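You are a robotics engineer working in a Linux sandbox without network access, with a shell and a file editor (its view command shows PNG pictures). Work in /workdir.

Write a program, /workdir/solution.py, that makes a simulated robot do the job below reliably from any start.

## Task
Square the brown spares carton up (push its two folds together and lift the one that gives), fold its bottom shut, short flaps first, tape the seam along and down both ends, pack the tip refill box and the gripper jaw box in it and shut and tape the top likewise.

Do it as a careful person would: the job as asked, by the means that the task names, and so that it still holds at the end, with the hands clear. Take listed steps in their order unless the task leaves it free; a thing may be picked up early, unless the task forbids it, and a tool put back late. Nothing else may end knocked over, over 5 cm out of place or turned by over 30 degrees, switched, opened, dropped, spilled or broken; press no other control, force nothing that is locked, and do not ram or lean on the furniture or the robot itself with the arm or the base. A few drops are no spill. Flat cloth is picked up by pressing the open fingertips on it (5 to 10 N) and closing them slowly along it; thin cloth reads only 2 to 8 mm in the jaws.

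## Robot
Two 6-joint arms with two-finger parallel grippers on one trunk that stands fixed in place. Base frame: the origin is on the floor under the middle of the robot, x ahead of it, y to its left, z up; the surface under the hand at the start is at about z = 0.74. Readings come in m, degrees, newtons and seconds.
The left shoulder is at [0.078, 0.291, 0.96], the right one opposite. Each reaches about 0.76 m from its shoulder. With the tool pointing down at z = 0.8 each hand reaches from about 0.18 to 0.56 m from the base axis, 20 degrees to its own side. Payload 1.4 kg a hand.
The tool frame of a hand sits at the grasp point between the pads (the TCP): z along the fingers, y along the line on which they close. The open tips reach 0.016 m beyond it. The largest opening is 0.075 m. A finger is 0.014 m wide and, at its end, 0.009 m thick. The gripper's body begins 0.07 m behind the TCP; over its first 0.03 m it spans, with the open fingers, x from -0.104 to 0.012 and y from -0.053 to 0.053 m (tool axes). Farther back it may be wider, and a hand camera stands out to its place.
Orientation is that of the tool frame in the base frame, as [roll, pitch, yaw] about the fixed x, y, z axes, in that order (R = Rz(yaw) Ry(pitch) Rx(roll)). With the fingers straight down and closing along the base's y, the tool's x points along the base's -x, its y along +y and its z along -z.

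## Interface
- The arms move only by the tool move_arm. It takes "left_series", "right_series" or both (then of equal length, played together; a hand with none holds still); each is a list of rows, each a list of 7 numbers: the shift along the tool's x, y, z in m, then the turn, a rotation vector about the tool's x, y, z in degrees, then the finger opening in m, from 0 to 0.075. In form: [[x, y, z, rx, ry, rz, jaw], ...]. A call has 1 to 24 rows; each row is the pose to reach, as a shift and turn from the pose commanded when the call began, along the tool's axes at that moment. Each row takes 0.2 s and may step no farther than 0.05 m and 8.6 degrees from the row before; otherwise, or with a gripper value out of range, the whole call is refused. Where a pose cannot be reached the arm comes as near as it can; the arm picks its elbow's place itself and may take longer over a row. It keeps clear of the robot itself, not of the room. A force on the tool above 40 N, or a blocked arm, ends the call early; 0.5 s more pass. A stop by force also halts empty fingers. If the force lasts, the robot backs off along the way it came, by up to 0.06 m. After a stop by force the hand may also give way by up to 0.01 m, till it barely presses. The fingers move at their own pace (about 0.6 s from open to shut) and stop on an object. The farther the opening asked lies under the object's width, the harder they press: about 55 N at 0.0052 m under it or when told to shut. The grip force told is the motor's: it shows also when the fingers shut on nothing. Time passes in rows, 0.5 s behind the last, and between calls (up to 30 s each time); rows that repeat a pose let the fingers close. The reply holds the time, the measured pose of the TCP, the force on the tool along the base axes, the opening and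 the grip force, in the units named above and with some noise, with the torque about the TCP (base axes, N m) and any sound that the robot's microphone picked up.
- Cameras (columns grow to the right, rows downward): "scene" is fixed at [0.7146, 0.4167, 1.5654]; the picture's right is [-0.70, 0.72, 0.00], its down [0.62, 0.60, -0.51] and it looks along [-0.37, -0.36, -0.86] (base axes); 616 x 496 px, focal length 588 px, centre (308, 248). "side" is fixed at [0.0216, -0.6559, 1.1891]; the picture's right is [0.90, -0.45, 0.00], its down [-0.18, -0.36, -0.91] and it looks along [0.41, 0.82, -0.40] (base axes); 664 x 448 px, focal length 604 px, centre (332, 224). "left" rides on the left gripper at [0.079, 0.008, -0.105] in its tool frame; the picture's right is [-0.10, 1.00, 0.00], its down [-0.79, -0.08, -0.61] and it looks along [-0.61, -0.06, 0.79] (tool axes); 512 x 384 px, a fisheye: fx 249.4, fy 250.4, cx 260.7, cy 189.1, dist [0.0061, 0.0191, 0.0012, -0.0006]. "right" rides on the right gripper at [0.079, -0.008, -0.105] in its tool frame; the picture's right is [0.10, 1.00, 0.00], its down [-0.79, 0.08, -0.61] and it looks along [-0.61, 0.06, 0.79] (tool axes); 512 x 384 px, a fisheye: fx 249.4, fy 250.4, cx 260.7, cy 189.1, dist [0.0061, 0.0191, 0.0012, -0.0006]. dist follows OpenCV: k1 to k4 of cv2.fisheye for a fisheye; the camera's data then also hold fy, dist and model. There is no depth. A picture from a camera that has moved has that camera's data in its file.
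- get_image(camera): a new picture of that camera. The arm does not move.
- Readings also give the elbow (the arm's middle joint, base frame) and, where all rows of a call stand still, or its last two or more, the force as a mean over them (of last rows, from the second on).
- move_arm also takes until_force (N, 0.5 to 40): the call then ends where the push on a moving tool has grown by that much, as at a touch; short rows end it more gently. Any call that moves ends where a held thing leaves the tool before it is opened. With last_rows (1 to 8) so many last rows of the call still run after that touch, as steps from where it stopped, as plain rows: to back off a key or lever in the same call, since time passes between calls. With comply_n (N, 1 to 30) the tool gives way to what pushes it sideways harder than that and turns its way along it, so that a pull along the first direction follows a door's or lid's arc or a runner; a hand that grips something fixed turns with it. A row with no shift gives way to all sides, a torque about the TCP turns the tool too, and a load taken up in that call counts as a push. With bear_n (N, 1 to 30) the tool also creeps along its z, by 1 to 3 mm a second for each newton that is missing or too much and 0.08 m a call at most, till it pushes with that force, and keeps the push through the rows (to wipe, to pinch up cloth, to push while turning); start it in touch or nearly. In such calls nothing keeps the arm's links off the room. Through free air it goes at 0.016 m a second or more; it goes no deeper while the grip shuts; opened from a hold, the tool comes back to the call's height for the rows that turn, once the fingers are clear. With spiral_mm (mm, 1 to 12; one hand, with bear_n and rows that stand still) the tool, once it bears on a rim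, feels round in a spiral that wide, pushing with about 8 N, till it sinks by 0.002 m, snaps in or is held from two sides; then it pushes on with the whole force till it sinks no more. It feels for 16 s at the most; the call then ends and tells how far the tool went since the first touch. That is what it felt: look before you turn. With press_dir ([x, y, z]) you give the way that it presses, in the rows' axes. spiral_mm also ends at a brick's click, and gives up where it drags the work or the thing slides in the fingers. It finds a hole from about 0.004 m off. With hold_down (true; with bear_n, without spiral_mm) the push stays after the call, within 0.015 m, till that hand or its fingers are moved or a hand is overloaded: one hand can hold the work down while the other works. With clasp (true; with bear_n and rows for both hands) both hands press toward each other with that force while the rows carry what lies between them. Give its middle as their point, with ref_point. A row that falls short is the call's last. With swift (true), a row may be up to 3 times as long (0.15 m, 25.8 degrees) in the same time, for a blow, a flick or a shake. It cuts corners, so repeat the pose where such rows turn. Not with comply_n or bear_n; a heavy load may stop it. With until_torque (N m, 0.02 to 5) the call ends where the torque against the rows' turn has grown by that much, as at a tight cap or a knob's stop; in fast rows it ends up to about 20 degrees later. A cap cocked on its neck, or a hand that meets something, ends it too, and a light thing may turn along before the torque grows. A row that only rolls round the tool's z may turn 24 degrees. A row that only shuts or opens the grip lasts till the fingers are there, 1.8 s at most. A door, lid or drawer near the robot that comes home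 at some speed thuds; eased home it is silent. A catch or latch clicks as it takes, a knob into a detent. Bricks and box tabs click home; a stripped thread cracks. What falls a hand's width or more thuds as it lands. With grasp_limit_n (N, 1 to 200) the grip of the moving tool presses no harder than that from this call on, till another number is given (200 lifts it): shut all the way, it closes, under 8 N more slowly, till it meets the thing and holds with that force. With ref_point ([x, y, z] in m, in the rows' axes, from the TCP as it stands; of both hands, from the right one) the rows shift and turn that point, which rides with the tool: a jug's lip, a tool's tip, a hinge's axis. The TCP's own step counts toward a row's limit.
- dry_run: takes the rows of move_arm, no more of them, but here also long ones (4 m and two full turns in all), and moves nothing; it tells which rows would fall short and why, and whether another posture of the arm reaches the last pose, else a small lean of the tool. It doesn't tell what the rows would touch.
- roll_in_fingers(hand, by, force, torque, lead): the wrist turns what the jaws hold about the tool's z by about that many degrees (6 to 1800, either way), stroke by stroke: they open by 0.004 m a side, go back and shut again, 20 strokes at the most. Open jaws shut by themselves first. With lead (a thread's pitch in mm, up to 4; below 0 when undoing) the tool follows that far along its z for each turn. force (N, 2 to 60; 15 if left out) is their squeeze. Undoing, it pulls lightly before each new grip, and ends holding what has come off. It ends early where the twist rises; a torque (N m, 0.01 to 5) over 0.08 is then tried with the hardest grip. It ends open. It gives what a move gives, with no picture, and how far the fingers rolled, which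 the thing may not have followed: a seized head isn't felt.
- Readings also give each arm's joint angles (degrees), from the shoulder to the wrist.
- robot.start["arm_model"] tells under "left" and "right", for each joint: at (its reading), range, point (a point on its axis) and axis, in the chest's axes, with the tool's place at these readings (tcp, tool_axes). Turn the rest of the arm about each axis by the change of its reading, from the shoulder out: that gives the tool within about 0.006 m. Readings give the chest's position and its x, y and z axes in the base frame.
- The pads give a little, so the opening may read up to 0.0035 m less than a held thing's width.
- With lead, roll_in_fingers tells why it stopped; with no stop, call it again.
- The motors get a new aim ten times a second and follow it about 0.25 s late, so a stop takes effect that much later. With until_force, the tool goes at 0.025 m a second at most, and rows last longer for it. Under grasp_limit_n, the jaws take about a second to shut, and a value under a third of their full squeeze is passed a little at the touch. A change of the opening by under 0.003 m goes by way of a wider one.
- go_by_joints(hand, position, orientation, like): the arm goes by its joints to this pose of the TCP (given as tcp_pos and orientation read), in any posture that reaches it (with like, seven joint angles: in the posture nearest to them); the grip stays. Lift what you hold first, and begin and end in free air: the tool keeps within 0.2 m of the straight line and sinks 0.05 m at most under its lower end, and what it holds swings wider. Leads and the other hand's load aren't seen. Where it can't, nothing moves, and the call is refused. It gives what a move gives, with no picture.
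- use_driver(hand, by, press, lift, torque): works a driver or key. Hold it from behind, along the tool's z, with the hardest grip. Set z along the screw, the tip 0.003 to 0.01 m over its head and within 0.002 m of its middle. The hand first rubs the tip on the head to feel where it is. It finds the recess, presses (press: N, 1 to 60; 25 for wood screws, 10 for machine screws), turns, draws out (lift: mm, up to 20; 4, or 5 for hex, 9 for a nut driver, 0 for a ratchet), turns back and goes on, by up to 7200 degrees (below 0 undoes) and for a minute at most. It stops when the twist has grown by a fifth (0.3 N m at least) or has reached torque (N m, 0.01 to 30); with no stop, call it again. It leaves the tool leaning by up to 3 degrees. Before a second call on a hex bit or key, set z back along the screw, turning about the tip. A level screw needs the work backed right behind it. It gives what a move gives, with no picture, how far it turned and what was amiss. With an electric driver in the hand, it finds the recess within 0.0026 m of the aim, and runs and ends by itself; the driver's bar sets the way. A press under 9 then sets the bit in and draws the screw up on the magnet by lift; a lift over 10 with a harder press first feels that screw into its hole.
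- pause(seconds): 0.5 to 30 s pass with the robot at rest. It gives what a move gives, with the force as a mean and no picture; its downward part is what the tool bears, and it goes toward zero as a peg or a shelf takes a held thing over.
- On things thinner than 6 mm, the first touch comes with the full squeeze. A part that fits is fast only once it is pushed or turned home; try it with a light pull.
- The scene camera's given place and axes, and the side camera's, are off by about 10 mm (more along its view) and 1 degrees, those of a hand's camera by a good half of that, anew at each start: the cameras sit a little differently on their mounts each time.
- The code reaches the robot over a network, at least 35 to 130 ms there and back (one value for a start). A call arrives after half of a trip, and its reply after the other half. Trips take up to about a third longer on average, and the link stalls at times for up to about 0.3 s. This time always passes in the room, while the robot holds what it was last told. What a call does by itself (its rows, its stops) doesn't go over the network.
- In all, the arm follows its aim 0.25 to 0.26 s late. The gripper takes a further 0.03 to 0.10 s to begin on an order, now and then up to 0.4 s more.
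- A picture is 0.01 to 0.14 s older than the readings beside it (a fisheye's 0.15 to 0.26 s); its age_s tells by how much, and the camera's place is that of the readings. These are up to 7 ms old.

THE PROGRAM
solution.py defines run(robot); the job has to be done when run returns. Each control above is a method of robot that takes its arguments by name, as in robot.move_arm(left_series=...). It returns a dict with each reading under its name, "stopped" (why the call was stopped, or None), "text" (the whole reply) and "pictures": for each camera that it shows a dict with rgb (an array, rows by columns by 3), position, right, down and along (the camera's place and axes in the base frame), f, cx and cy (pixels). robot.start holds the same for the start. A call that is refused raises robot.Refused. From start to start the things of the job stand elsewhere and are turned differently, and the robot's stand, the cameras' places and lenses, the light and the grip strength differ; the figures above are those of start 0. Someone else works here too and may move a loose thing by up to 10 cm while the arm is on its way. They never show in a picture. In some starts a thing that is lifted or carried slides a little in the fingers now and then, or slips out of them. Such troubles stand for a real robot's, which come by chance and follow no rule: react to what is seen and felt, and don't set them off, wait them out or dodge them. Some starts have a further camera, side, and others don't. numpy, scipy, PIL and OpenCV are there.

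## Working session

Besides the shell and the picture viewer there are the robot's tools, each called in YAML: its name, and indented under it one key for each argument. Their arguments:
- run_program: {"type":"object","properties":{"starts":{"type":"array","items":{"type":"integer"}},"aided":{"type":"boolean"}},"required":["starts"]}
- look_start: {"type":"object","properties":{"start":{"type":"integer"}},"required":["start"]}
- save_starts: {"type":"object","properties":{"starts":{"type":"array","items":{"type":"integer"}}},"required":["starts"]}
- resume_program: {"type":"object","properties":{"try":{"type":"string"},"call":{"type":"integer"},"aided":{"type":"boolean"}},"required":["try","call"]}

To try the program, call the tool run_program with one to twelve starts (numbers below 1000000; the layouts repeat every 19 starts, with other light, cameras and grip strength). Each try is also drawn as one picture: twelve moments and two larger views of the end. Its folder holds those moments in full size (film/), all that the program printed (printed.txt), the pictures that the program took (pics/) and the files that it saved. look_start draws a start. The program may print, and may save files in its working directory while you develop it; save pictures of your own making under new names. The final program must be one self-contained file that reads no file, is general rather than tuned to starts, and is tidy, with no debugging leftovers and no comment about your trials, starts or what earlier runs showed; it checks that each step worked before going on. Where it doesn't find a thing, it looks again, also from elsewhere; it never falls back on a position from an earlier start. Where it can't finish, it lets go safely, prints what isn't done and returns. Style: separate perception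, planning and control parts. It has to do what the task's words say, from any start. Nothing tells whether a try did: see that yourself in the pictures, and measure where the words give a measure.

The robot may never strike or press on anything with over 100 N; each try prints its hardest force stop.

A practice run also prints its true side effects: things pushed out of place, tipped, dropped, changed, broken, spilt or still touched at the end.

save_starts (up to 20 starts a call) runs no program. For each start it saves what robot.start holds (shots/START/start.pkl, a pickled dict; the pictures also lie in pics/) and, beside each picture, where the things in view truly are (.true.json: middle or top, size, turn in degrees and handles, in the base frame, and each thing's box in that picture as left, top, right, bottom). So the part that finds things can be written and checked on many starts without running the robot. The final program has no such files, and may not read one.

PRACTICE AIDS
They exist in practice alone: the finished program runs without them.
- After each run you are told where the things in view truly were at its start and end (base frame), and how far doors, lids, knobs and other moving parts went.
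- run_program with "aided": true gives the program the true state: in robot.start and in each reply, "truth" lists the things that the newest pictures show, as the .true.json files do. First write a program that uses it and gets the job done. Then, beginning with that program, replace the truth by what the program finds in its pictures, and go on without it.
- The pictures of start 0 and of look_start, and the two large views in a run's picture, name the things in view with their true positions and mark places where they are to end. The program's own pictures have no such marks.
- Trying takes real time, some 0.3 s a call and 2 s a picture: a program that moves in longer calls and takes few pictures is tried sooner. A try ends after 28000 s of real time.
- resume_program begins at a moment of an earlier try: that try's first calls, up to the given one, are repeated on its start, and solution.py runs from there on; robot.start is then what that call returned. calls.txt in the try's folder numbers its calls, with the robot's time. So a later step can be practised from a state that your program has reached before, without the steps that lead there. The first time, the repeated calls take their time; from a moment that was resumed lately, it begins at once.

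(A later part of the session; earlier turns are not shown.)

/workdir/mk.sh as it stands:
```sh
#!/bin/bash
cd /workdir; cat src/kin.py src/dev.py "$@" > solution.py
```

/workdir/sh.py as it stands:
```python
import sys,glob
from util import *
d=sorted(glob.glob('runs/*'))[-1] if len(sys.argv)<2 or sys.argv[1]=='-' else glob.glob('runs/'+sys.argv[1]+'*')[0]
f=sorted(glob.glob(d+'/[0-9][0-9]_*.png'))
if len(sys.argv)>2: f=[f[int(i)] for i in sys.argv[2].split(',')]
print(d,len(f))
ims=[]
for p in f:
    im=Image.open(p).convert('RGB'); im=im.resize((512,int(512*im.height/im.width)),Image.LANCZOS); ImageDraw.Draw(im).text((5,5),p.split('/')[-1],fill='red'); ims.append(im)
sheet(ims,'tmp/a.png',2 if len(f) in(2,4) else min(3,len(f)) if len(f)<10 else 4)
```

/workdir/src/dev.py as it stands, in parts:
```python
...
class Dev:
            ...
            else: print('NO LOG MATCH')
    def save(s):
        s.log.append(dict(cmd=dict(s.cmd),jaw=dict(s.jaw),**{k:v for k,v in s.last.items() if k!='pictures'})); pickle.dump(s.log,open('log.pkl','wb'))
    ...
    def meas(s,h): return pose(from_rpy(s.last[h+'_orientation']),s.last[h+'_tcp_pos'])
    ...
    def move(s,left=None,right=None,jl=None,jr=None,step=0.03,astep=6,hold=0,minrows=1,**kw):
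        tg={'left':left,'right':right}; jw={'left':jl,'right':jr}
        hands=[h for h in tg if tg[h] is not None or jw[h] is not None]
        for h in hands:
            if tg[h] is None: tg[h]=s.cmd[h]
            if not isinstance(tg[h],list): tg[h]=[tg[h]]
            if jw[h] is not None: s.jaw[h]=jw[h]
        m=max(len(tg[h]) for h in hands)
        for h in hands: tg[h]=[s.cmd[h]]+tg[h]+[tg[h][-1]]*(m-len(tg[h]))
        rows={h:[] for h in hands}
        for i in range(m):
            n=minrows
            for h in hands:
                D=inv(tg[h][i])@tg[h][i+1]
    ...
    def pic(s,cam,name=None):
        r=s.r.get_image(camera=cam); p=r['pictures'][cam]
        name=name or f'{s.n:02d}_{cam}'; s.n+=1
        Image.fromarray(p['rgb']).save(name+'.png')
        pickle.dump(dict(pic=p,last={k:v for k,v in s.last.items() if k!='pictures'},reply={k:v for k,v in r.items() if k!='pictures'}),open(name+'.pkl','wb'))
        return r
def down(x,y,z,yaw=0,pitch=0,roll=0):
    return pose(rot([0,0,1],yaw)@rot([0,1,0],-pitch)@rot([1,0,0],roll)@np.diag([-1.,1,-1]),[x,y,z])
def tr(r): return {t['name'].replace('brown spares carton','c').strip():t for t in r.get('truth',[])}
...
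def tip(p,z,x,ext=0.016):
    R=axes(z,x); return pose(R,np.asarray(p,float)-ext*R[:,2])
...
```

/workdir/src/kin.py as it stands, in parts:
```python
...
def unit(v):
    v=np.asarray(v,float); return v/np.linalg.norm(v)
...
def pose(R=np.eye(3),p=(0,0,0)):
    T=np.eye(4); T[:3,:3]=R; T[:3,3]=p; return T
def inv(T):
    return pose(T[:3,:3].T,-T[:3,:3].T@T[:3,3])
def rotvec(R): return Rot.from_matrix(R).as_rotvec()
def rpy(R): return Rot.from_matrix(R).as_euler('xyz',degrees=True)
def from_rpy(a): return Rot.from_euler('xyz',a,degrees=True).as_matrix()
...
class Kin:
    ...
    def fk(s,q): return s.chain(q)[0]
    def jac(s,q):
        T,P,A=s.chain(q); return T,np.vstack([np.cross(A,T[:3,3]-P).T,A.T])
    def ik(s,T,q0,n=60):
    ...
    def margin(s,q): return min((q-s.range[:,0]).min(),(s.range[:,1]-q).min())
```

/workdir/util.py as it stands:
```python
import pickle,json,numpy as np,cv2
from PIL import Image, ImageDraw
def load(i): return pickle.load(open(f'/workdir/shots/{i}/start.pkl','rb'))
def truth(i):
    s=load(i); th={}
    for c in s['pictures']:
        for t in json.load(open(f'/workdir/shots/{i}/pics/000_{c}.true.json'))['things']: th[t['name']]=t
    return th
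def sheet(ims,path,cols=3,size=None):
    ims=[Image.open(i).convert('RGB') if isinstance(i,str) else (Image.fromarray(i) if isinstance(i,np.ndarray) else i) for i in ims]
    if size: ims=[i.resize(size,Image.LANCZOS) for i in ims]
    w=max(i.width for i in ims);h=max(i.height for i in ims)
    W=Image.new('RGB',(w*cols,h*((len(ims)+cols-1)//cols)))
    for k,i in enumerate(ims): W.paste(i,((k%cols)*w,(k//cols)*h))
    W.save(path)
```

```bash
cd /workdir; cat > lg.py <<'E'
import sys,glob,pickle; sys.path.insert(0,'src')
from kin import *
d=sorted(glob.glob('runs/*'))[-1] if sys.argv[1]=='-' else glob.glob('runs/'+sys.argv[1]+'*')[0]
L=pickle.load(open(d+'/log.pkl','rb'))
for i,e in list(enumerate(L))[int(sys.argv[2]):int(sys.argv[3])]:
    s=f"{i} t{e['t']:.0f}"
    for h in('left','right'):
        M=pose(from_rpy(e[h+'_orientation']),e[h+'_tcp_pos']);C=e['cmd'][h]
        s+=f" | {np.round(M[:3,3]*1000).astype(int)} e{np.round(1000*(M-C)[:3,3]).astype(int)} a{np.degrees(np.linalg.norm(rotvec(M[:3,:3]@C[:3,:3].T))):.0f} F{np.round(e[h+'_ft_force']).astype(int)}"
        if len(sys.argv)>4: s+=f" q{np.round(np.array(e[h+'_joint angles'])[J]).astype(int)}"
    print(s,[l[:260] for l in e['text'].split('\n') if not l.startswith(('left_','right_','chest','t:','left joints','right joints'))] or '')
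E
python3 lg.py - 0 13 q; python3 sh.py - 0,1,6
```

```text
0 t3 | [407 143 803] e[1 2 8] a3 F[1 0 1] q[ 10  35 106  38  71  86] | [ 323 -274  793] e[-4 -6  1] a2 F[0 0 0] q[-18  31 125  32  48 -10] 
1 t5 | [407 140 760] e[2 4 8] a1 F[0 0 1] q[ 10  42 108  30  71  88] | [ 327 -267  756] e[-1 -4  7] a1 F[-2 -4  6] q[-17  38 126  22  46  -9] 
2 t6 | [405 113 760] e[6 7 7] a1 F[-1  4  3] q[ 14  42 108  28  71  93] | [ 336 -247  755] e[  3 -19   6] a3 F[ -3 -15  12] q[-13  38 127  16  46   0] 
3 t7 | [406 113 759] e[ 8 13  7] a1 F[0 9 9] q[ 14  42 108  28  71  94] | [ 337 -245  755] e[  1 -26   6] a4 F[ -5 -20  15] q[-13  37 128  15  47   2] 
4 t9 | [406 112 760] e[ 9 20  7] a2 F[ 1 11 10] q[ 15  41 108  28  71  95] | [ 337 -244  758] e[  0 -35 -22] a8 F[ -2 -14   1] q[-10  33 129  14  53   4] 
5 t10 | [406 111 760] e[12 32  8] a4 F[ 0 14 13] q[ 16  41 108  29  73  97] | [ 338 -241  760] e[ -4 -52 -30] a13 F[ -2 -21   2] q[ -7  31 130  14  58   7] 
6 t12 | [406 110 760] e[14 42  8] a6 F[ 0 18 15] q[ 16  40 108  29  75  99] | [ 338 -239  760] e[ -6 -64 -34] a17 F[ -5 -26   6] q[ -5  30 130  14  62  10] 
7 t13 | [416 119 763] e[24 51 11] a9 F[0 3 3] q[ 16  40 108  29  78  99] | [ 341 -231  756] e[ -3 -57   0] a14 F[ 2 -1  0] q[ -5  31 130  12  59  12] ['stops so far: 1, the hardest at 49 N', 'stopped in row 3 (right hand): the force on the tool passed its limit at 49 N (the readings are from after the stop); the commanded pose is now the measured one']
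8 t15 | [413 181 769] e[ 7 40  4] a7 F[ 0  0 -1] q[  6  39 108  35  76  89] | [ 310 -321  784] e[-17 -53  23] a16 F[0 0 0] q[-22  26 128  30  61  -8] ['stops so far: 1, the hardest at 49 N']
9 t16 | [428 196 801] e[10 41  7] a9 F[ 0 -1 -1] q[  0  39 102  42  68  82] | [ 319 -300  811] e[-12 -47  18] a14 F[ 0 -1  0] q[-13  18 128  32  69   0] ['stops so far: 1, the hardest at 49 N']
10 t18 | [426 194 781] e[10 43 30] a7 F[-2  1  7] q[  0  42 102  39  66  81] | [ 320 -306  781] e[-11 -58  30] a16 F[0 0 1] q[-14  24 129  26  71   2] ['stops so far: 1, the hardest at 49 N']
11 t19 | [434 163 783] e[23 43 32] a6 F[ 1  1 12] q[  4  42 103  35  65  84] | [ 333 -277  770] e[ -6 -63  19] a16 F[0 0 0] q[ -8  26 129  21  71   8] ['stops so far: 1, the hardest at 49 N']
12 t20 | [434 162 783] e[25 48 32] a7 F[ 0  2 12] q[  4  42 103  34  65  85] | [ 334 -267  766] e[ -7 -63  15] a16 F[-1 -1  0] q[ -6  27 129  20  71  10] ['stops so far: 1, the hardest at 49 N']
runs/006_start13 3
```

View /workdir/tmp/a.png

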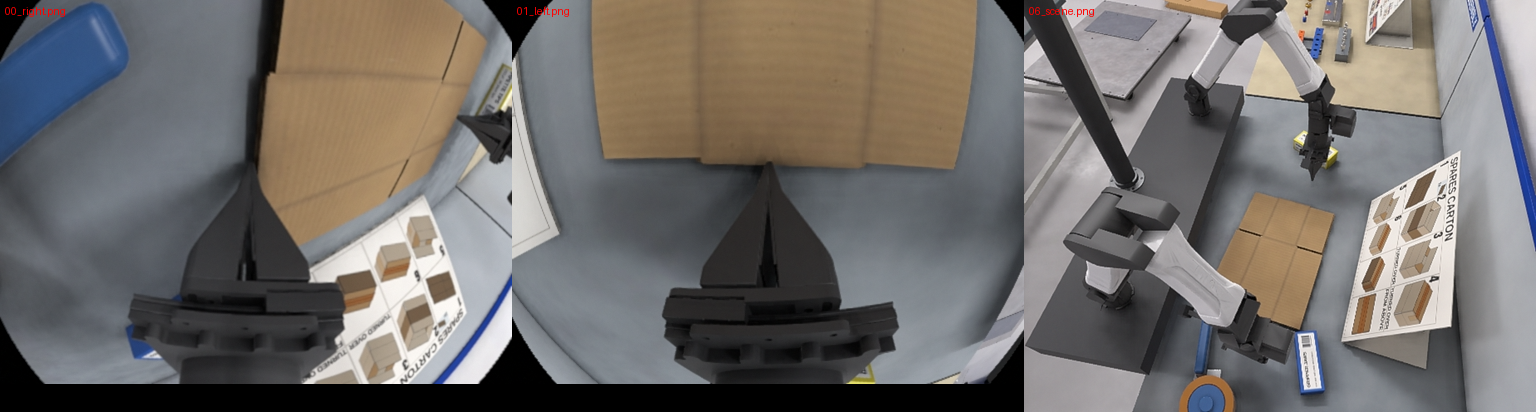

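```bash
cd /workdir; cat > fitk.py <<'E'
import sys,glob,pickle; sys.path.insert(0,'src')
from kin import *; from util import *
np.set_printoptions(precision=3,suppress=True,linewidth=150)
s=load(0); K={h:Kin(s['arm_model'][h],np.array(s['chest position'])) for h in('left','right')}
X=[];Y=[]
for r in('002','003','004','005','006'):
    for e in pickle.load(open(glob.glob(f'runs/{r}*/log.pkl')[0],'rb')):
        if e['stopped']:
            if 'limit' in e['stopped']: break
            continue
        for h in K:
            q=np.array(e[h+'_joint angles'])[J]; qc,err=K[h].ik(e['cmd'][h],q)
            if err>1e-3: continue
            T,Jm=K[h].jac(q); tau=Jm.T@np.r_[e[h+'_ft_force'],e[h+'_moment']]
            X.append(np.radians(q-qc));Y.append(tau)
X=np.array(X);Y=np.array(Y)
for j in range(6):
    k=X[:,j]@Y[:,j]/(X[:,j]@X[:,j]); free=np.abs(Y).max(1)<1.5
    print(j,'k',round(k,1),'res',np.std(Y[:,j]-k*X[:,j]).round(2),'maxtau',abs(Y[:,j]).max().round(1),'free dq deg',np.degrees(np.percentile(X[free,j],[5,50,95])))
E
python3 fitk.py
```

```text
Traceback (most recent call last):
  File "/workdir/fitk.py", line 7, in <module>
    for e in pickle.load(open(glob.glob(f'runs/{r}*/log.pkl')[0],'rb')):
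                              ~~~~~~~~~~~~~~~~~~~~~~~~~~~~~~~^^^
IndexError: list index out of range
```

```bash
cd /workdir; sed -i "s/'002','003',/'002',/; s/'004',//" fitk.py; ls runs/*/log.pkl; python3 fitk.py
```

```text
runs/002_start0/log.pkl
runs/004_start17/log.pkl
runs/005_start17/log.pkl
runs/006_start13/log.pkl
0 k 47.7 res 1.14 maxtau 6.8 free dq deg [-2.697 -0.282  0.391]
1 k 36.4 res 1.09 maxtau 6.7 free dq deg [-1.538 -0.972  1.685]
2 k 38.5 res 0.4 maxtau 2.8 free dq deg [-0.976 -0.125  1.488]
3 k 10.1 res 0.39 maxtau 1.5 free dq deg [-1.272  0.488  1.834]
4 k 12.0 res 0.2 maxtau 3.3 free dq deg [-0.799  0.401  2.601]
5 k 4.8 res 0.16 maxtau 1.0 free dq deg [-3.042 -0.616  1.055]
```

```bash
cd /workdir; sed -i "s/'002',/'002','004',/" fitk.py; cat >> fitk.py <<'E'
for x,y in zip(X,Y):
    if abs(y).max()>4: print(np.degrees(x).round(1),y.round(2))
E
python3 fitk.py | head -24
```

```text
0 k 54.8 res 1.16 maxtau 8.5 free dq deg [-2.603 -0.265  0.39 ]
1 k 45.0 res 1.19 maxtau 6.7 free dq deg [-1.537 -1.003  1.684]
2 k 40.5 res 0.4 maxtau 2.8 free dq deg [-0.974 -0.085  1.484]
3 k 9.1 res 0.38 maxtau 1.5 free dq deg [-1.259  0.606  2.043]
4 k 12.0 res 0.22 maxtau 3.3 free dq deg [-0.769  0.522  2.601]
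5 k 5.3 res 0.16 maxtau 1.0 free dq deg [-2.93  -0.612  1.045]
[-4.1 -2.  -0.4  4.7  0.  -2.3] [-4.92 -3.57 -0.46  0.63  0.16 -0.34]
[-5.  -1.6 -1.4  4.6  4.5 -2.5] [-6.54 -3.62 -1.63  0.47  1.36 -0.41]
[-5.7 -3.  -0.   7.1  1.3 -3.7] [-7.25 -4.93 -0.03  1.26  0.43 -0.59]
[-6.6 -2.5 -1.8  7.1  8.  -3.6] [-8.53 -5.03 -2.05  0.77  1.88 -0.64]
[-5.2 -4.4 -2.4  7.8 -2.9 -5.7] [-0.89 -6.74 -2.81  1.09 -0.5   0.06]
[-4.5 -1.4 -1.2  5.1  1.8 -2.2] [-5.27 -3.47 -1.08  0.62  0.69 -0.3 ]
[-3.9 -2.  -0.1  3.1  3.2 -1.9] [-4.63 -3.85 -0.8   0.74  0.8  -0.2 ]
[-4.5  1.2 -0.2  2.3 12.6 -5. ] [-5.6  -0.58 -0.39 -0.06  2.78 -0.74]
[-4.7 -2.7  0.1  4.   4.8 -1.9] [-5.97 -4.44 -0.87  0.93  1.28 -0.21]
[-5.2  0.8 -0.   4.  15.7 -5.9] [-6.75 -1.04  0.31  0.59  3.26 -0.97]
```

```bash
cd /workdir; python3 - <<'E'
s=open('src/dev.py').read()
s=s.replace("""                for h in hands:
                    path=""","""                for h in hands:
                    if 'now the measured' in s.last['stopped']: s.cmd[h]=s.meas(h); continue
                    path=""")
s=s.replace("""    def save(s):""","""        if not hasattr(s,'kin'):
            st=pickle.load(open('/workdir/shots/0/start.pkl','rb')); s.kin={h:Kin(st['arm_model'][h],np.array(st['chest position'])) for h in s.cmd}
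    def ff(s,h,T,F,at=(0,0,0.012),M=(0,0,0)):
        k=s.kin[h]; q,e=k.ik(T,s.q(h)); 
        if e>2e-3: print('IK short',h,round(e,3),np.round(q))
        _,Jm=k.jac(q); F=np.asarray(F,float)
        return k.fk(q+np.degrees(Jm.T@np.r_[F,np.cross(T[:3,:3]@np.array(at),F)+M]/np.array([75,85,80,10,12,10])))
    def save(s):""")
open('src/dev.py','w').write(s)
E
cat > exp2.py <<'E'
def run(robot):
    d=Dev(robot)
    def trial(name,fl,fr,zl,zr):
        t=tr(d.last); c=np.array(t['c']['centre']); c[2]=0.74; a=np.radians(t['c']['yaw'])
        u=np.array([np.cos(a),np.sin(a),0]); v=np.cross(Z,u)
        def H(f,sg,du,z):
            tilt,mode=f; s,k=np.sin(np.radians(tilt)),np.cos(np.radians(tilt))
            x={'side':-v,'cam':sg*u,'back':-sg*u}[mode]
            return tip(c+u*du+Z*z,sg*u*s-Z*k,x)
        L=lambda du,z:H(fl,1,du,z); R=lambda du,z:H(fr,-1,du,z)
        d.move(left=L(-0.13,0.04),right=R(0.27,0.04),jl=0,jr=0)
        d.move(left=d.ff('left',L(-0.125,zl),-3*Z),right=d.ff('right',R(0.265,zr),-3*Z),step=0.015)
        out=[]
        for N,z in((6,0),(12,0.0),(12,0.025),(20,0.03),(28,0.03)):
            d.move(left=d.ff('left',L(-0.11,zl),N*u-3*Z),right=d.ff('right',R(0.25,zr+z),-N*u+(N*z/0.35+1 if z else -3)*Z),step=0.006)
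            t=tr(d.last); w=t['c left wall']['now'] if 'c left wall' in t else t['c right wall']['now']
            out.append((round(d.last['right_ft_force'][1]),w,t['c']['tilt']))
            if w>5: break
        print(name,out); 
        d.pic('right'); d.pic('left')
        if w>5: return True
        d.move(left=L(-0.11,zl+0.003),right=R(0.25,zr+0.01),step=0.015)
        d.move(left=L(-0.13,0.01),right=R(0.27,0.01),step=0.015)
    for n,fl,fr in[('a',(20,'cam'),(45,'side')),('b',(30,'cam'),(35,'side')),('c',(12,'cam'),(25,'side'))]:
        if trial(n,fl,fr,0.003,0.003): break
    d.pic('scene'); d.pic('side')
E
./mk.sh exp2.py
```

```text
(no output)
```

run_program:
  starts: [13]
  aided: true

```text
start 13: the program ran to its end; ended at 47 s after 35 calls; force stops 0; side effects: spares back is still touched; picture: runs/007_start13/film.png
truly, at the start (base frame, m): brown spares carton middle [0.38, 0.008, 0.742], turned -101.0 degrees; tip refill box middle [0.41, 0.324, 0.761], turned -34.0 degrees; brown spares carton inside top [0.336, 0.016, 0.813], turned -101.0 degrees; gripper jaw box middle [0.485, -0.34, 0.758], turned 105.0 degrees; brown spares carton left bottom flap middle [0.306, 0.058, 0.748], turned to 0.0 degrees (shut 90.0, open 0.0); brown spares carton left wall middle [0.387, 0.042, 0.748], turned to 2.0 degrees (shut 90.0, open 0.0); brown spares carton front bottom flap middle [0.295, 0.025, 0.742], turned to 0.0 degrees (shut 90.0, open 0.0); blue tape gun middle [0.28, -0.429, 0.769], turned -82.0 degrees; brown spares carton left top flap middle [0.468, 0.026, 0.748], turned to 0.0 degrees (shut 90.0, open 0.0); brown spares carton front top flap middle [0.465, -0.009, 0.742], turned to 0.0 degrees (shut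 90.0, open 0.0); brown spares carton back bottom flap middle [0.268, -0.113, 0.751], turned to 0.0 degrees (shut 90.0, open 0.0); brown spares carton back wall middle [0.352, -0.129, 0.751], turned to 178.0 degrees (shut 90.0, open 0.0); brown spares carton right bottom flap middle [0.265, -0.148, 0.744], turned to -0.0 degrees (shut 90.0, open 0.0); brown spares carton right wall middle [0.346, -0.164, 0.744], turned to 2.0 degrees (shut 90.0, open 0.0); brown spares carton back top flap middle [0.437, -0.146, 0.751], turned to 0.0 degrees (shut 90.0, open 0.0); leaflet middle [0.676, -0.084, 0.873], turned -97.0 degrees
truly, at the end (base frame, m): brown spares carton middle [0.375, 0.024, 0.743], turned -104.0 degrees; tip refill box middle [0.407, 0.328, 0.761], turned -7.0 degrees; brown spares carton inside top [0.332, 0.035, 0.814], turned -104.0 degrees; gripper jaw box middle [0.485, -0.34, 0.758], turned 105.0 degrees; brown spares carton right wall middle [0.332, -0.146, 0.744], turned to 2.0 degrees (shut 90.0, open 0.0); brown spares carton back wall middle [0.341, -0.112, 0.75], turned to 178.0 degrees (shut 90.0, open 0.0); brown spares carton right bottom flap middle [0.252, -0.125, 0.744], turned to 0.1 degrees (shut 90.0, open 0.0); brown spares carton back bottom flap middle [0.257, -0.09, 0.75], turned to 0.2 degrees (shut 90.0, open 0.0); brown spares carton back top flap middle [0.424, -0.133, 0.75], turned to 0.1 degrees (shut 90.0, open 0.0); brown spares carton left wall middle [0.384, 0.058, 0.749], turned to 2.0 degrees (shut 90.0, open 0.0); brown spares carton left top flap middle [0.464, 0.038, 0.749], turned to -0.0 degrees (shut 90.0, open 0.0); brown spares carton left bottom flap middle [0.304, 0.078, 0.749], turned to 0.0 degrees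 (shut 90.0, open 0.0); brown spares carton front top flap middle [0.459, 0.003, 0.743], turned to 0.4 degrees (shut 90.0, open 0.0); brown spares carton front bottom flap middle [0.291, 0.045, 0.743], turned to 0.2 degrees (shut 90.0, open 0.0); blue tape gun middle [0.28, -0.429, 0.769], turned -82.0 degrees; leaflet middle [0.676, -0.084, 0.873], turned -97.0 degrees
truly, parts that move: brown spares carton left bottom flap turns from 90 (shut) to 0 (open) degrees: 0 at the start, 0 to 0 on the way, 0 at the end; brown spares carton left wall turns from 90 (shut) to 0 (open) degrees: 2 at the start, 2 to 2 on the way, 2 at the end; brown spares carton front bottom flap turns from 90 (shut) to 0 (open) degrees: 0 at the start, 0 to 0.2 on the way, 0.2 at the end; brown spares carton left top flap turns from 90 (shut) to 0 (open) degrees: 0 at the start, 0 to 0 on the way, -0 at the end; brown spares carton front top flap turns from 90 (shut) to 0 (open) degrees: 0 at the start, 0 to 0.5 on the way, 0.4 at the end; brown spares carton back bottom flap turns from 90 (shut) to 0 (open) degrees: 0 at the start, 0 to 0.2 on the way, 0.2 at the end; brown spares carton back wall turns from 90 (shut) to 0 (open) degrees: 178 at the start, 178 to 178 on the way, 178 at the end; brown spares carton right bottom flap turns from 90 (shut) to 0 (open) degrees: -0 at the start, -0 to 0.1 on the way, 0.1 at the end
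a [(-2, 2.0, 0), (-1, 2.0, 0), (-1, 2.0, 0), (0, 2.0, 0), (0, 2.0, 0)]
b [(-2, 2.0, 0), (-1, 2.0, 0), (0, 2.0, 0), (0, 2.0, 0), (0, 2.0, 0)]
c [(-6, 2.0, 1), (-11, 2.0, 1), (-9, 2.0, 3), (1, 2.0, 2), (0, 2.0, 0)]
```

```bash
cd /workdir; python3 lg.py 005 1 4;python3 lg.py 005 9 12; python3 lg.py 007 1 4; python3 lg.py 007 19 24; python3 sh.py - 4,5,6
```

```text
1 t4 | [343 168 764] e[3 1 7] a1 F[2 0 1] | [ 384 -223  765] e[ 3 -2  8] a1 F[0 1 1] 
2 t6 | [341 152 760] e[-3 16  3] a2 F[-2  4  2] | [ 380 -204  762] e[  3 -17   5] a3 F[-1 -4  1] 
3 t8 | [338 152 759] e[-5 20  2] a3 F[-1  5  0] | [ 370 -203  769] e[ -7 -21 -13] a4 F[ 0 -4 -2] 
9 t17 | [332 184 762] e[2 3 6] a1 F[0 0 0] | [ 377 -222  763] e[ 4 -3  7] a1 F[ 0 -1  1] 
10 t19 | [328 164 758] e[-5 14  2] a2 F[-2  6  5] | [ 375 -200  759] e[  7 -16   3] a2 F[ 1 -7  6] 
11 t20 | [328 164 758] e[-6 17  2] a3 F[-2  6  4] | [ 374 -200  768] e[  6 -20 -13] a4 F[ 2 -6 -2] 
1 t5 | [404 141 760] e[ 3  1 10] a1 F[0 0 1] | [ 329 -269  756] e[ 2 -2  8] a1 F[-1 -4  5] 
2 t7 | [396 110 763] e[5 4 5] a2 F[0 2 1] | [ 331 -245  756] e[ 3 -6  0] a2 F[-1 -2  1] 
3 t8 | [392  98 767] e[ 8 13  0] a3 F[0 1 1] | [ 332 -238  759] e[  4 -12  -5] a4 F[ 0 -1  0] 
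19 t33 | [431 201 761] e[ 2  1 10] a1 F[0 0 1] | [ 313 -188  759] e[2 1 6] a1 F[0 0 0] 
20 t35 | [424 180 759] e[13 16  2] a4 F[2 4 2] | [ 321 -172  758] e[-11 -14  -5] a3 F[-2 -6  3] 
21 t37 | [423 178 759] e[26 35 -4] a8 F[ 3 10  1] | [ 322 -170  759] e[-25 -31 -17] a9 F[ -4 -11   2] 
22 t39 | [422 179 758] e[25 37 -5] a9 F[ 4 10 -1] | [ 325 -168  778] e[-26 -35 -33] a11 F[-2 -9 -2] 
23 t41 | [407 148 766] e[29 32 -7] a10 F[0 2 1] | [ 341 -139  804] e[-24 -30 -35] a11 F[ 0  1 -1] 
runs/007_start13 3
```

View /workdir/tmp/a.png

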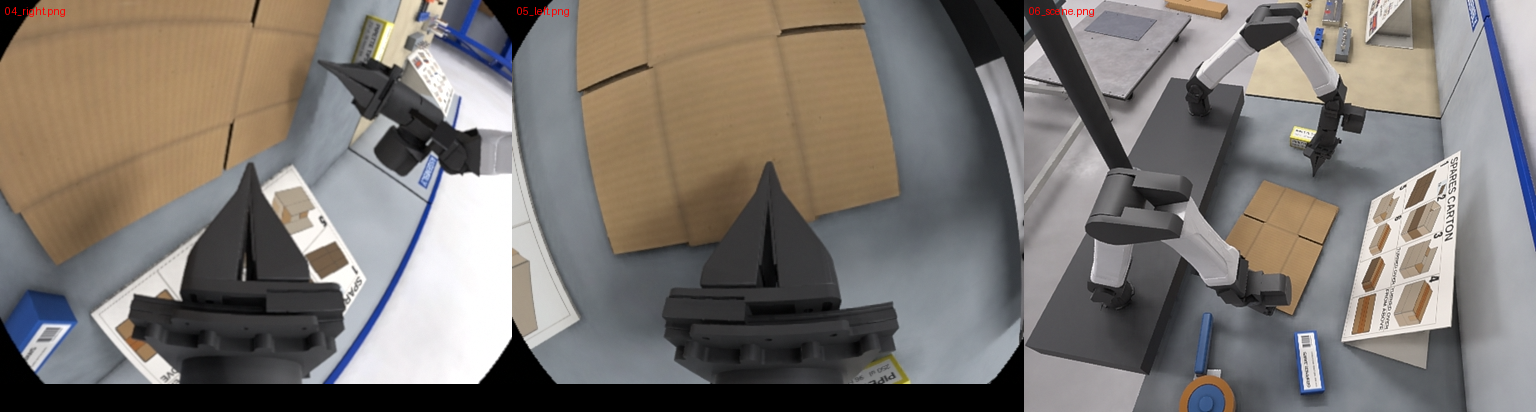

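```bash
cd /workdir
cat > exp3.py <<'E'
def run(robot):
    d=Dev(robot); t=tr(robot.start); c=np.array(t['c back wall']['centre'])*0.5+0.5*np.array(t['c left wall']['centre']); rng=np.random.default_rng(1)
    park={'left':down(0.28,0.36,1.0),'right':down(0.28,-0.36,1.0)}
    d.move(left=park['left'],right=park['right'])
    for h,sg in(('left',1),('right',-1)):
        n=0
        while n<14:
            T=down(rng.uniform(0.28,0.45),c[1]+sg*rng.uniform(-0.05,0.15),rng.uniform(0.83,1.02),yaw=-sg*rng.uniform(-30,80),pitch=rng.uniform(-15,35),roll=-sg*rng.uniform(-15,35))
            q,e=d.kin[h].ik(T,d.q(h))
            if e>1e-3 or d.kin[h].margin(q)<8: continue
            cam=(T@[0.079,0,-0.105,1])[:3]; al=T[:3,:3]@[-0.61,0,0.79]; r=unit(c-cam); rt=T[:3,:3].T@r
            if r@al<0.8 or rt[2]<0.8 or (T@[-0.11,0,-0.09,1])[0]>0.55: continue
            d.move(**{h:T},hold=n%2*2,step=0.04,astep=8); d.pic(h); n+=1
        d.move(**{h:park[h]})
    d.pic('scene')
E
./mk.sh exp3.py
```

```text
(no output)
```

run_program:
  starts: [12,1]
  aided: true

```text
start 12: the program crashed; ended at 0 s after 0 calls; force stops 0; side effects: none; picture: runs/008_start12/film.png
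truly, at the start (base frame, m): brown spares carton middle [0.374, 0.122, 0.742], turned -86.0 degrees; tip refill box middle [0.488, 0.367, 0.761], turned -111.0 degrees; brown spares carton inside top [0.33, 0.119, 0.813], turned -86.0 degrees; gripper jaw box middle [0.467, -0.25, 0.758], turned 139.0 degrees; blue tape gun middle [0.28, -0.329, 0.769], turned -82.0 degrees; brown spares carton left bottom flap middle [0.29, 0.151, 0.748], turned to 0.0 degrees (shut 90.0, open 0.0); brown spares carton right bottom flap middle [0.306, -0.059, 0.744], turned to -0.0 degrees (shut 90.0, open 0.0); brown spares carton right wall middle [0.388, -0.052, 0.744], turned to 2.0 degrees (shut 90.0, open 0.0)
truly, at the end (base frame, m): brown spares carton middle [0.374, 0.122, 0.742], turned -86.0 degrees; tip refill box middle [0.488, 0.367, 0.761], turned -111.0 degrees; brown spares carton inside top [0.33, 0.119, 0.813], turned -86.0 degrees; gripper jaw box middle [0.467, -0.25, 0.758], turned 139.0 degrees; blue tape gun middle [0.28, -0.329, 0.769], turned -82.0 degrees; brown spares carton left bottom flap middle [0.29, 0.151, 0.748], turned to 0.0 degrees (shut 90.0, open 0.0); brown spares carton right bottom flap middle [0.306, -0.059, 0.744], turned to -0.0 degrees (shut 90.0, open 0.0); brown spares carton right wall middle [0.388, -0.052, 0.744], turned to 2.0 degrees (shut 90.0, open 0.0)
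truly, parts that move: brown spares carton left bottom flap turns from 90 (shut) to 0 (open) degrees: 0 at the start, 0 to 0 on the way, 0 at the end; brown spares carton right bottom flap turns from 90 (shut) to 0 (open) degrees: -0 at the start, -0 to -0 on the way, -0 at the end; brown spares carton right wall turns from 90 (shut) to 0 (open) degrees: 2 at the start, 2 to 2 on the way, 2 at the end
Traceback (most recent call last):
  File "solution.py", line 138, in run
    d=Dev(robot); t=tr(robot.start); c=np.array(t['c back wall']['centre'])*0.5+0.5*np.array(t['c left wall']['centre']); rng=np.random.default_rng(1)
                                                ~^^^^^^^^^^^^^^^
KeyError: 'c back wall'

start 1: the program crashed; ended at 0 s after 0 calls; force stops 0; side effects: none; picture: runs/008_start1/film.png
truly, at the start (base frame, m): brown spares carton middle [0.455, 0.088, 0.742], turned -106.0 degrees; tip refill box middle [0.516, 0.347, 0.761], turned 1.0 degrees; brown spares carton inside top [0.412, 0.1, 0.813], turned -106.0 degrees; gripper jaw box middle [0.578, -0.242, 0.758], turned -132.0 degrees; blue tape gun middle [0.38, -0.329, 0.769], turned -82.0 degrees; brown spares carton right wall middle [0.407, -0.081, 0.744], turned to 2.0 degrees (shut 90.0, open 0.0); brown spares carton right bottom flap middle [0.328, -0.058, 0.744], turned to -0.0 degrees (shut 90.0, open 0.0); brown spares carton right top flap middle [0.486, -0.103, 0.744], turned to -0.0 degrees (shut 90.0, open 0.0); brown spares carton back wall middle [0.417, -0.047, 0.751], turned to 178.0 degrees (shut 90.0, open 0.0); brown spares carton back bottom flap middle [0.334, -0.023, 0.751], turned to 0.0 degrees (shut 90.0, open 0.0); brown spares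 carton left bottom flap middle [0.385, 0.144, 0.748], turned to 0.0 degrees (shut 90.0, open 0.0)
truly, at the end (base frame, m): brown spares carton middle [0.455, 0.088, 0.742], turned -106.0 degrees; tip refill box middle [0.516, 0.347, 0.761], turned 1.0 degrees; brown spares carton inside top [0.412, 0.1, 0.813], turned -106.0 degrees; gripper jaw box middle [0.578, -0.242, 0.758], turned -132.0 degrees; blue tape gun middle [0.38, -0.329, 0.769], turned -82.0 degrees; brown spares carton right wall middle [0.407, -0.081, 0.744], turned to 2.0 degrees (shut 90.0, open 0.0); brown spares carton right bottom flap middle [0.328, -0.058, 0.744], turned to -0.0 degrees (shut 90.0, open 0.0); brown spares carton right top flap middle [0.486, -0.103, 0.744], turned to -0.0 degrees (shut 90.0, open 0.0); brown spares carton back wall middle [0.417, -0.047, 0.751], turned to 178.0 degrees (shut 90.0, open 0.0); brown spares carton back bottom flap middle [0.334, -0.023, 0.751], turned to 0.0 degrees (shut 90.0, open 0.0); brown spares carton left bottom flap middle [0.385, 0.144, 0.748], turned to 0.0 degrees (shut 90.0, open 0.0)
truly, parts that move: brown spares carton right wall turns from 90 (shut) to 0 (open) degrees: 2 at the start, 2 to 2 on the way, 2 at the end; brown spares carton right bottom flap turns from 90 (shut) to 0 (open) degrees: -0 at the start, -0 to -0 on the way, -0 at the end; brown spares carton right top flap turns from 90 (shut) to 0 (open) degrees: -0 at the start, -0 to -0 on the way, -0 at the end; brown spares carton back wall turns from 90 (shut) to 0 (open) degrees: 178 at the start, 178 to 178 on the way, 178 at the end; brown spares carton back bottom flap turns from 90 (shut) to 0 (open) degrees: 0 at the start, 0 to 0 on the way,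 0 at the end; brown spares carton left bottom flap turns from 90 (shut) to 0 (open) degrees: 0 at the start, 0 to 0 on the way, 0 at the end
Traceback (most recent call last):
  File "solution.py", line 138, in run
    d=Dev(robot); t=tr(robot.start); c=np.array(t['c back wall']['centre'])*0.5+0.5*np.array(t['c left wall']['centre']); rng=np.random.default_rng(1)
                                                                                             ~^^^^^^^^^^^^^^^
KeyError: 'c left wall'
```

```bash
cd /workdir; ls runs; cat > fitf.py <<'E'
import sys,glob,pickle; sys.path.insert(0,'src')
from kin import *; from util import *
np.set_printoptions(precision=2,suppress=True,linewidth=150)
s=load(0); K={h:Kin(s['arm_model'][h],np.array(s['chest position'])) for h in('left','right')}
for r in sorted(glob.glob('runs/*'))[-2:]:
    L=pickle.load(open(r+'/log.pkl','rb'))
    for h in K:
        E=[];D=[]
        for a,e in zip(L,L[1:]):
            if np.allclose(a['cmd'][h],e['cmd'][h]): continue
            q=np.array(e[h+'_joint angles'])[J]; qc,err=K[h].ik(e['cmd'][h],q)
            P=e['cmd'][h]@pose(Rot.from_rotvec(0.1*rotvec((inv(e['cmd'][h])@a['cmd'][h])[:3,:3])).as_matrix(),0.1*(inv(e['cmd'][h])@a['cmd'][h])[:3,3])
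            E.append(q-qc);D.append((qc-K[h].ik(P,qc)[0])*10)
        E=np.array(E);D=np.array(D); print(r,h)
        for j in range(6):
            p=E[D[:,j]>4,j];m=E[D[:,j]<-4,j]; print('  ',j,'+ %.2f~%.2f'%(p.mean(),p.std()),'- %.2f~%.2f'%(m.mean(),m.std()),end='')
        print()
E
python3 fitf.py
```

```text
002_start0
003_start17
004_start17
005_start17
006_start13
007_start13
008_start1
008_start12Traceback (most recent call last):
  File "/workdir/fitf.py", line 6, in <module>
    L=pickle.load(open(r+'/log.pkl','rb'))
                  ~~~~^^^^^^^^^^^^^^^^^^^
FileNotFoundError: [Errno 2] No such file or directory: 'runs/008_start1/log.pkl'
```

```bash
cd /workdir; sed -i "s/c=np.array(t\['c back wall'\]\['centre'\])\*0.5+0.5\*np.array(t\['c left wall'\]\['centre'\])/c=np.array(t['c']['centre'])-[0,0.07,0]/" exp3.py
cat > mock.py <<'E'
import sys,os,runpy,copy; sys.path.insert(0,'/workdir/src')
from kin import *; from util import *
class Mock:
    class Refused(Exception): pass
    def __init__(s,i):
        s.start=load(i); s.start['truth']=list(truth(i).values()); s.cur=dict(s.start); s.n=0
        s.k={h:Kin(s.start['arm_model'][h],np.array(s.start['chest position'])) for h in('left','right')}
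        s.cmd={h:pose(from_rpy(s.start[h+'_orientation']),s.start[h+'_tcp_pos']) for h in s.k}
    def move_arm(s,**kw):
        s.cur=dict(s.cur,pictures={}); s.n+=1
        for h in s.k:
            rows=kw.get(h+'_series')
            if not rows: continue
            q=np.array(s.cur[h+'_joint angles'])[J]; P=np.eye(4); worst=0
            for r in rows:
                D=pose(Rot.from_rotvec(r[3:6],degrees=True).as_matrix(),r[:3]); E=inv(P)@D; P=D
                if np.linalg.norm(E[:3,3])>0.05 or np.degrees(np.linalg.norm(rotvec(E[:3,:3])))>8.6: print('MOCK row too long',s.n)
                q,e=s.k[h].ik(s.cmd[h]@D,q); worst=max(worst,e)
            if worst>2e-3: print('MOCK unreachable',s.n,h,round(worst,3),q.round())
            s.cmd[h]=T=s.cmd[h]@D
            s.cur.update({h+'_tcp_pos':list(T[:3,3]),h+'_orientation':list(rpy(T[:3,:3])),h+'_joint angles':list(np.insert(q,2,0)),h+'_grip_width':r[6]})
        s.cur['t']+=0.5+0.2*len(rows or kw['left_series']); return s.cur
    def get_image(s,camera): return dict(s.cur,pictures={camera:s.start['pictures'][camera]})
    def pause(s,seconds): return s.cur
os.makedirs('/tmp/mock',exist_ok=True); os.chdir('/tmp/mock')
m=Mock(int(sys.argv[1])); runpy.run_path('/workdir/solution.py')['run'](m); print('mock ok',m.n,m.cur['t'])
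E
./mk.sh exp3.py; python3 mock.py 12
```

```text
mock ok 31 61.29999999999999
```

run_program:
  starts: [12,1]
  aided: true

```text
start 12: the program ran to its end; ended at 72 s after 60 calls; force stops 0; side effects: none; picture: runs/009_start12/film.png
truly, at the start (base frame, m): brown spares carton middle [0.374, 0.122, 0.742], turned -86.0 degrees; tip refill box middle [0.488, 0.367, 0.761], turned -111.0 degrees; brown spares carton inside top [0.33, 0.119, 0.813], turned -86.0 degrees; gripper jaw box middle [0.467, -0.25, 0.758], turned 139.0 degrees; blue tape gun middle [0.28, -0.329, 0.769], turned -82.0 degrees; brown spares carton left bottom flap middle [0.29, 0.151, 0.748], turned to 0.0 degrees (shut 90.0, open 0.0); brown spares carton right bottom flap middle [0.306, -0.059, 0.744], turned to -0.0 degrees (shut 90.0, open 0.0); brown spares carton right wall middle [0.388, -0.052, 0.744], turned to 2.0 degrees (shut 90.0, open 0.0)
truly, at the end (base frame, m): brown spares carton middle [0.374, 0.122, 0.742], turned -86.0 degrees; tip refill box middle [0.488, 0.367, 0.761], turned -111.0 degrees; brown spares carton inside top [0.33, 0.119, 0.813], turned -86.0 degrees; gripper jaw box middle [0.467, -0.25, 0.758], turned 139.0 degrees; blue tape gun middle [0.28, -0.329, 0.769], turned -82.0 degrees; brown spares carton left bottom flap middle [0.29, 0.151, 0.748], turned to 0.0 degrees (shut 90.0, open 0.0); brown spares carton left wall middle [0.372, 0.157, 0.748], turned to 2.0 degrees (shut 90.0, open 0.0); brown spares carton front bottom flap middle [0.288, 0.116, 0.742], turned to 0.0 degrees (shut 90.0, open 0.0); brown spares carton left top flap middle [0.454, 0.164, 0.748], turned to 0.0 degrees (shut 90.0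, open 0.0); brown spares carton front top flap middle [0.461, 0.129, 0.742], turned to 0.0 degrees (shut 90.0, open 0.0); brown spares carton right bottom flap middle [0.306, -0.059, 0.744], turned to -0.0 degrees (shut 90.0, open 0.0); brown spares carton right wall middle [0.388, -0.052, 0.744], turned to 2.0 degrees (shut 90.0, open 0.0); brown spares carton back bottom flap middle [0.299, -0.024, 0.751], turned to 0.0 degrees (shut 90.0, open 0.0); brown spares carton back wall middle [0.385, -0.017, 0.751], turned to 178.0 degrees (shut 90.0, open 0.0)
truly, parts that move: brown spares carton left bottom flap turns from 90 (shut) to 0 (open) degrees: 0 at the start, 0 to 0 on the way, 0 at the end; brown spares carton right bottom flap turns from 90 (shut) to 0 (open) degrees: -0 at the start, -0 to -0 on the way, -0 at the end; brown spares carton right wall turns from 90 (shut) to 0 (open) degrees: 2 at the start, 2 to 2 on the way, 2 at the end; brown spares carton left wall turns from 90 (shut) to 0 (open) degrees: 2 at the start, 2 to 2 on the way, 2 at the end; brown spares carton front bottom flap turns from 90 (shut) to 0 (open) degrees: 0 at the start, 0 to 0 on the way, 0 at the end; brown spares carton left top flap turns from 90 (shut) to 0 (open) degrees: 0 at the start, 0 to 0 on the way, 0 at the end; brown spares carton front top flap turns from 90 (shut) to 0 (open) degrees: 0 at the start, 0 to 0 on the way, 0 at the end; brown spares carton back bottom flap turns from 90 (shut) to 0 (open) degrees: 0 at the start, 0 to 0 on the way, 0 at the end

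start 1: the program ran to its end; ended at 78 s after 60 calls; force stops 0; side effects: none; picture: runs/009_start1/film.png
truly, at the start (base frame, m): brown spares carton middle [0.455, 0.088, 0.742], turned -106.0 degrees; tip refill box middle [0.516, 0.347, 0.761], turned 1.0 degrees; brown spares carton inside top [0.412, 0.1, 0.813], turned -106.0 degrees; gripper jaw box middle [0.578, -0.242, 0.758], turned -132.0 degrees; blue tape gun middle [0.38, -0.329, 0.769], turned -82.0 degrees; brown spares carton right wall middle [0.407, -0.081, 0.744], turned to 2.0 degrees (shut 90.0, open 0.0); brown spares carton right bottom flap middle [0.328, -0.058, 0.744], turned to -0.0 degrees (shut 90.0, open 0.0); brown spares carton right top flap middle [0.486, -0.103, 0.744], turned to -0.0 degrees (shut 90.0, open 0.0); brown spares carton back wall middle [0.417, -0.047, 0.751], turned to 178.0 degrees (shut 90.0, open 0.0); brown spares carton back bottom flap middle [0.334, -0.023, 0.751], turned to 0.0 degrees (shut 90.0, open 0.0); brown spares carton left bottom flap middle [0.385, 0.144, 0.748], turned to 0.0 degrees (shut 90.0, open 0.0)
truly, at the end (base frame, m): brown spares carton middle [0.455, 0.088, 0.742], turned -106.0 degrees; tip refill box middle [0.516, 0.347, 0.761], turned 1.0 degrees; brown spares carton inside top [0.412, 0.1, 0.813], turned -106.0 degrees; gripper jaw box middle [0.578, -0.242, 0.758], turned -132.0 degrees; blue tape gun middle [0.38, -0.329, 0.769], turned -82.0 degrees; brown spares carton left bottom flap middle [0.385, 0.144, 0.748], turned to 0.0 degrees (shut 90.0, open 0.0); brown spares carton front bottom flap middle [0.372, 0.111, 0.742], turned to 0.0 degrees (shut 90.0, open 0.0); brown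 spares carton right bottom flap middle [0.328, -0.058, 0.744], turned to -0.0 degrees (shut 90.0, open 0.0); brown spares carton right wall middle [0.407, -0.081, 0.744], turned to 2.0 degrees (shut 90.0, open 0.0); brown spares carton left wall middle [0.464, 0.121, 0.748], turned to 2.0 degrees (shut 90.0, open 0.0); brown spares carton back bottom flap middle [0.334, -0.023, 0.751], turned to 0.0 degrees (shut 90.0, open 0.0); brown spares carton back wall middle [0.417, -0.047, 0.751], turned to 178.0 degrees (shut 90.0, open 0.0); brown spares carton back top flap middle [0.5, -0.071, 0.751], turned to 0.0 degrees (shut 90.0, open 0.0); brown spares carton left top flap middle [0.544, 0.099, 0.748], turned to 0.0 degrees (shut 90.0, open 0.0)
truly, parts that move: brown spares carton right wall turns from 90 (shut) to 0 (open) degrees: 2 at the start, 2 to 2 on the way, 2 at the end; brown spares carton right bottom flap turns from 90 (shut) to 0 (open) degrees: -0 at the start, -0 to -0 on the way, -0 at the end; brown spares carton right top flap turns from 90 (shut) to 0 (open) degrees: -0 at the start, -0 to -0 on the way, -0 at the end; brown spares carton back wall turns from 90 (shut) to 0 (open) degrees: 178 at the start, 178 to 178 on the way, 178 at the end; brown spares carton back bottom flap turns from 90 (shut) to 0 (open) degrees: 0 at the start, 0 to 0 on the way, 0 at the end; brown spares carton left bottom flap turns from 90 (shut) to 0 (open) degrees: 0 at the start, 0 to 0 on the way, 0 at the end; brown spares carton front bottom flap turns from 90 (shut) to 0 (open) degrees: 0 at the start, 0 to 0 on the way, 0 at the end; brown spares carton left wall turns from 90 (shut) to 0 (open) degrees: 2 at the start, 2 to 2 on the way, 2 at the end
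```

```bash
cd /workdir; python3 fitf.py
```

```text
runs/009_start1 left
   0 + -0.43~0.13 - 0.38~0.13   1 + -0.98~0.31 - 1.23~0.20   2 + -0.77~0.35 - 0.97~0.44   3 + -1.12~0.62 - 1.69~0.83   4 + -1.22~0.64 - 1.23~0.51   5 + -1.74~0.77 - 1.13~0.68
runs/009_start1 right
   0 + -0.26~0.39 - 0.36~0.23   1 + -0.99~0.81 - 1.25~0.22   2 + -0.62~0.41 - 1.14~0.69   3 + -1.29~0.35 - 1.77~0.82   4 + -0.97~0.67 - 1.44~0.93   5 + -1.12~0.67 - 1.95~1.11
runs/009_start12 left
   0 + -0.32~0.28 - 0.37~0.07   1 + -1.07~0.37 - 0.65~0.41   2 + -0.89~0.39 - 1.16~0.59   3 + -1.38~1.19 - 1.16~0.77   4 + -0.97~0.69 - 1.08~0.25   5 + -0.97~0.60 - 1.43~0.60
runs/009_start12 right
   0 + -0.32~0.29 - 0.31~0.24   1 + -1.29~0.15 - 1.52~0.25   2 + -1.09~0.29 - 1.30~0.39   3 + -1.27~0.77 - 1.31~0.98   4 + -1.22~0.69 - 0.98~0.21   5 + -1.57~1.02 - 1.03~0.69
```

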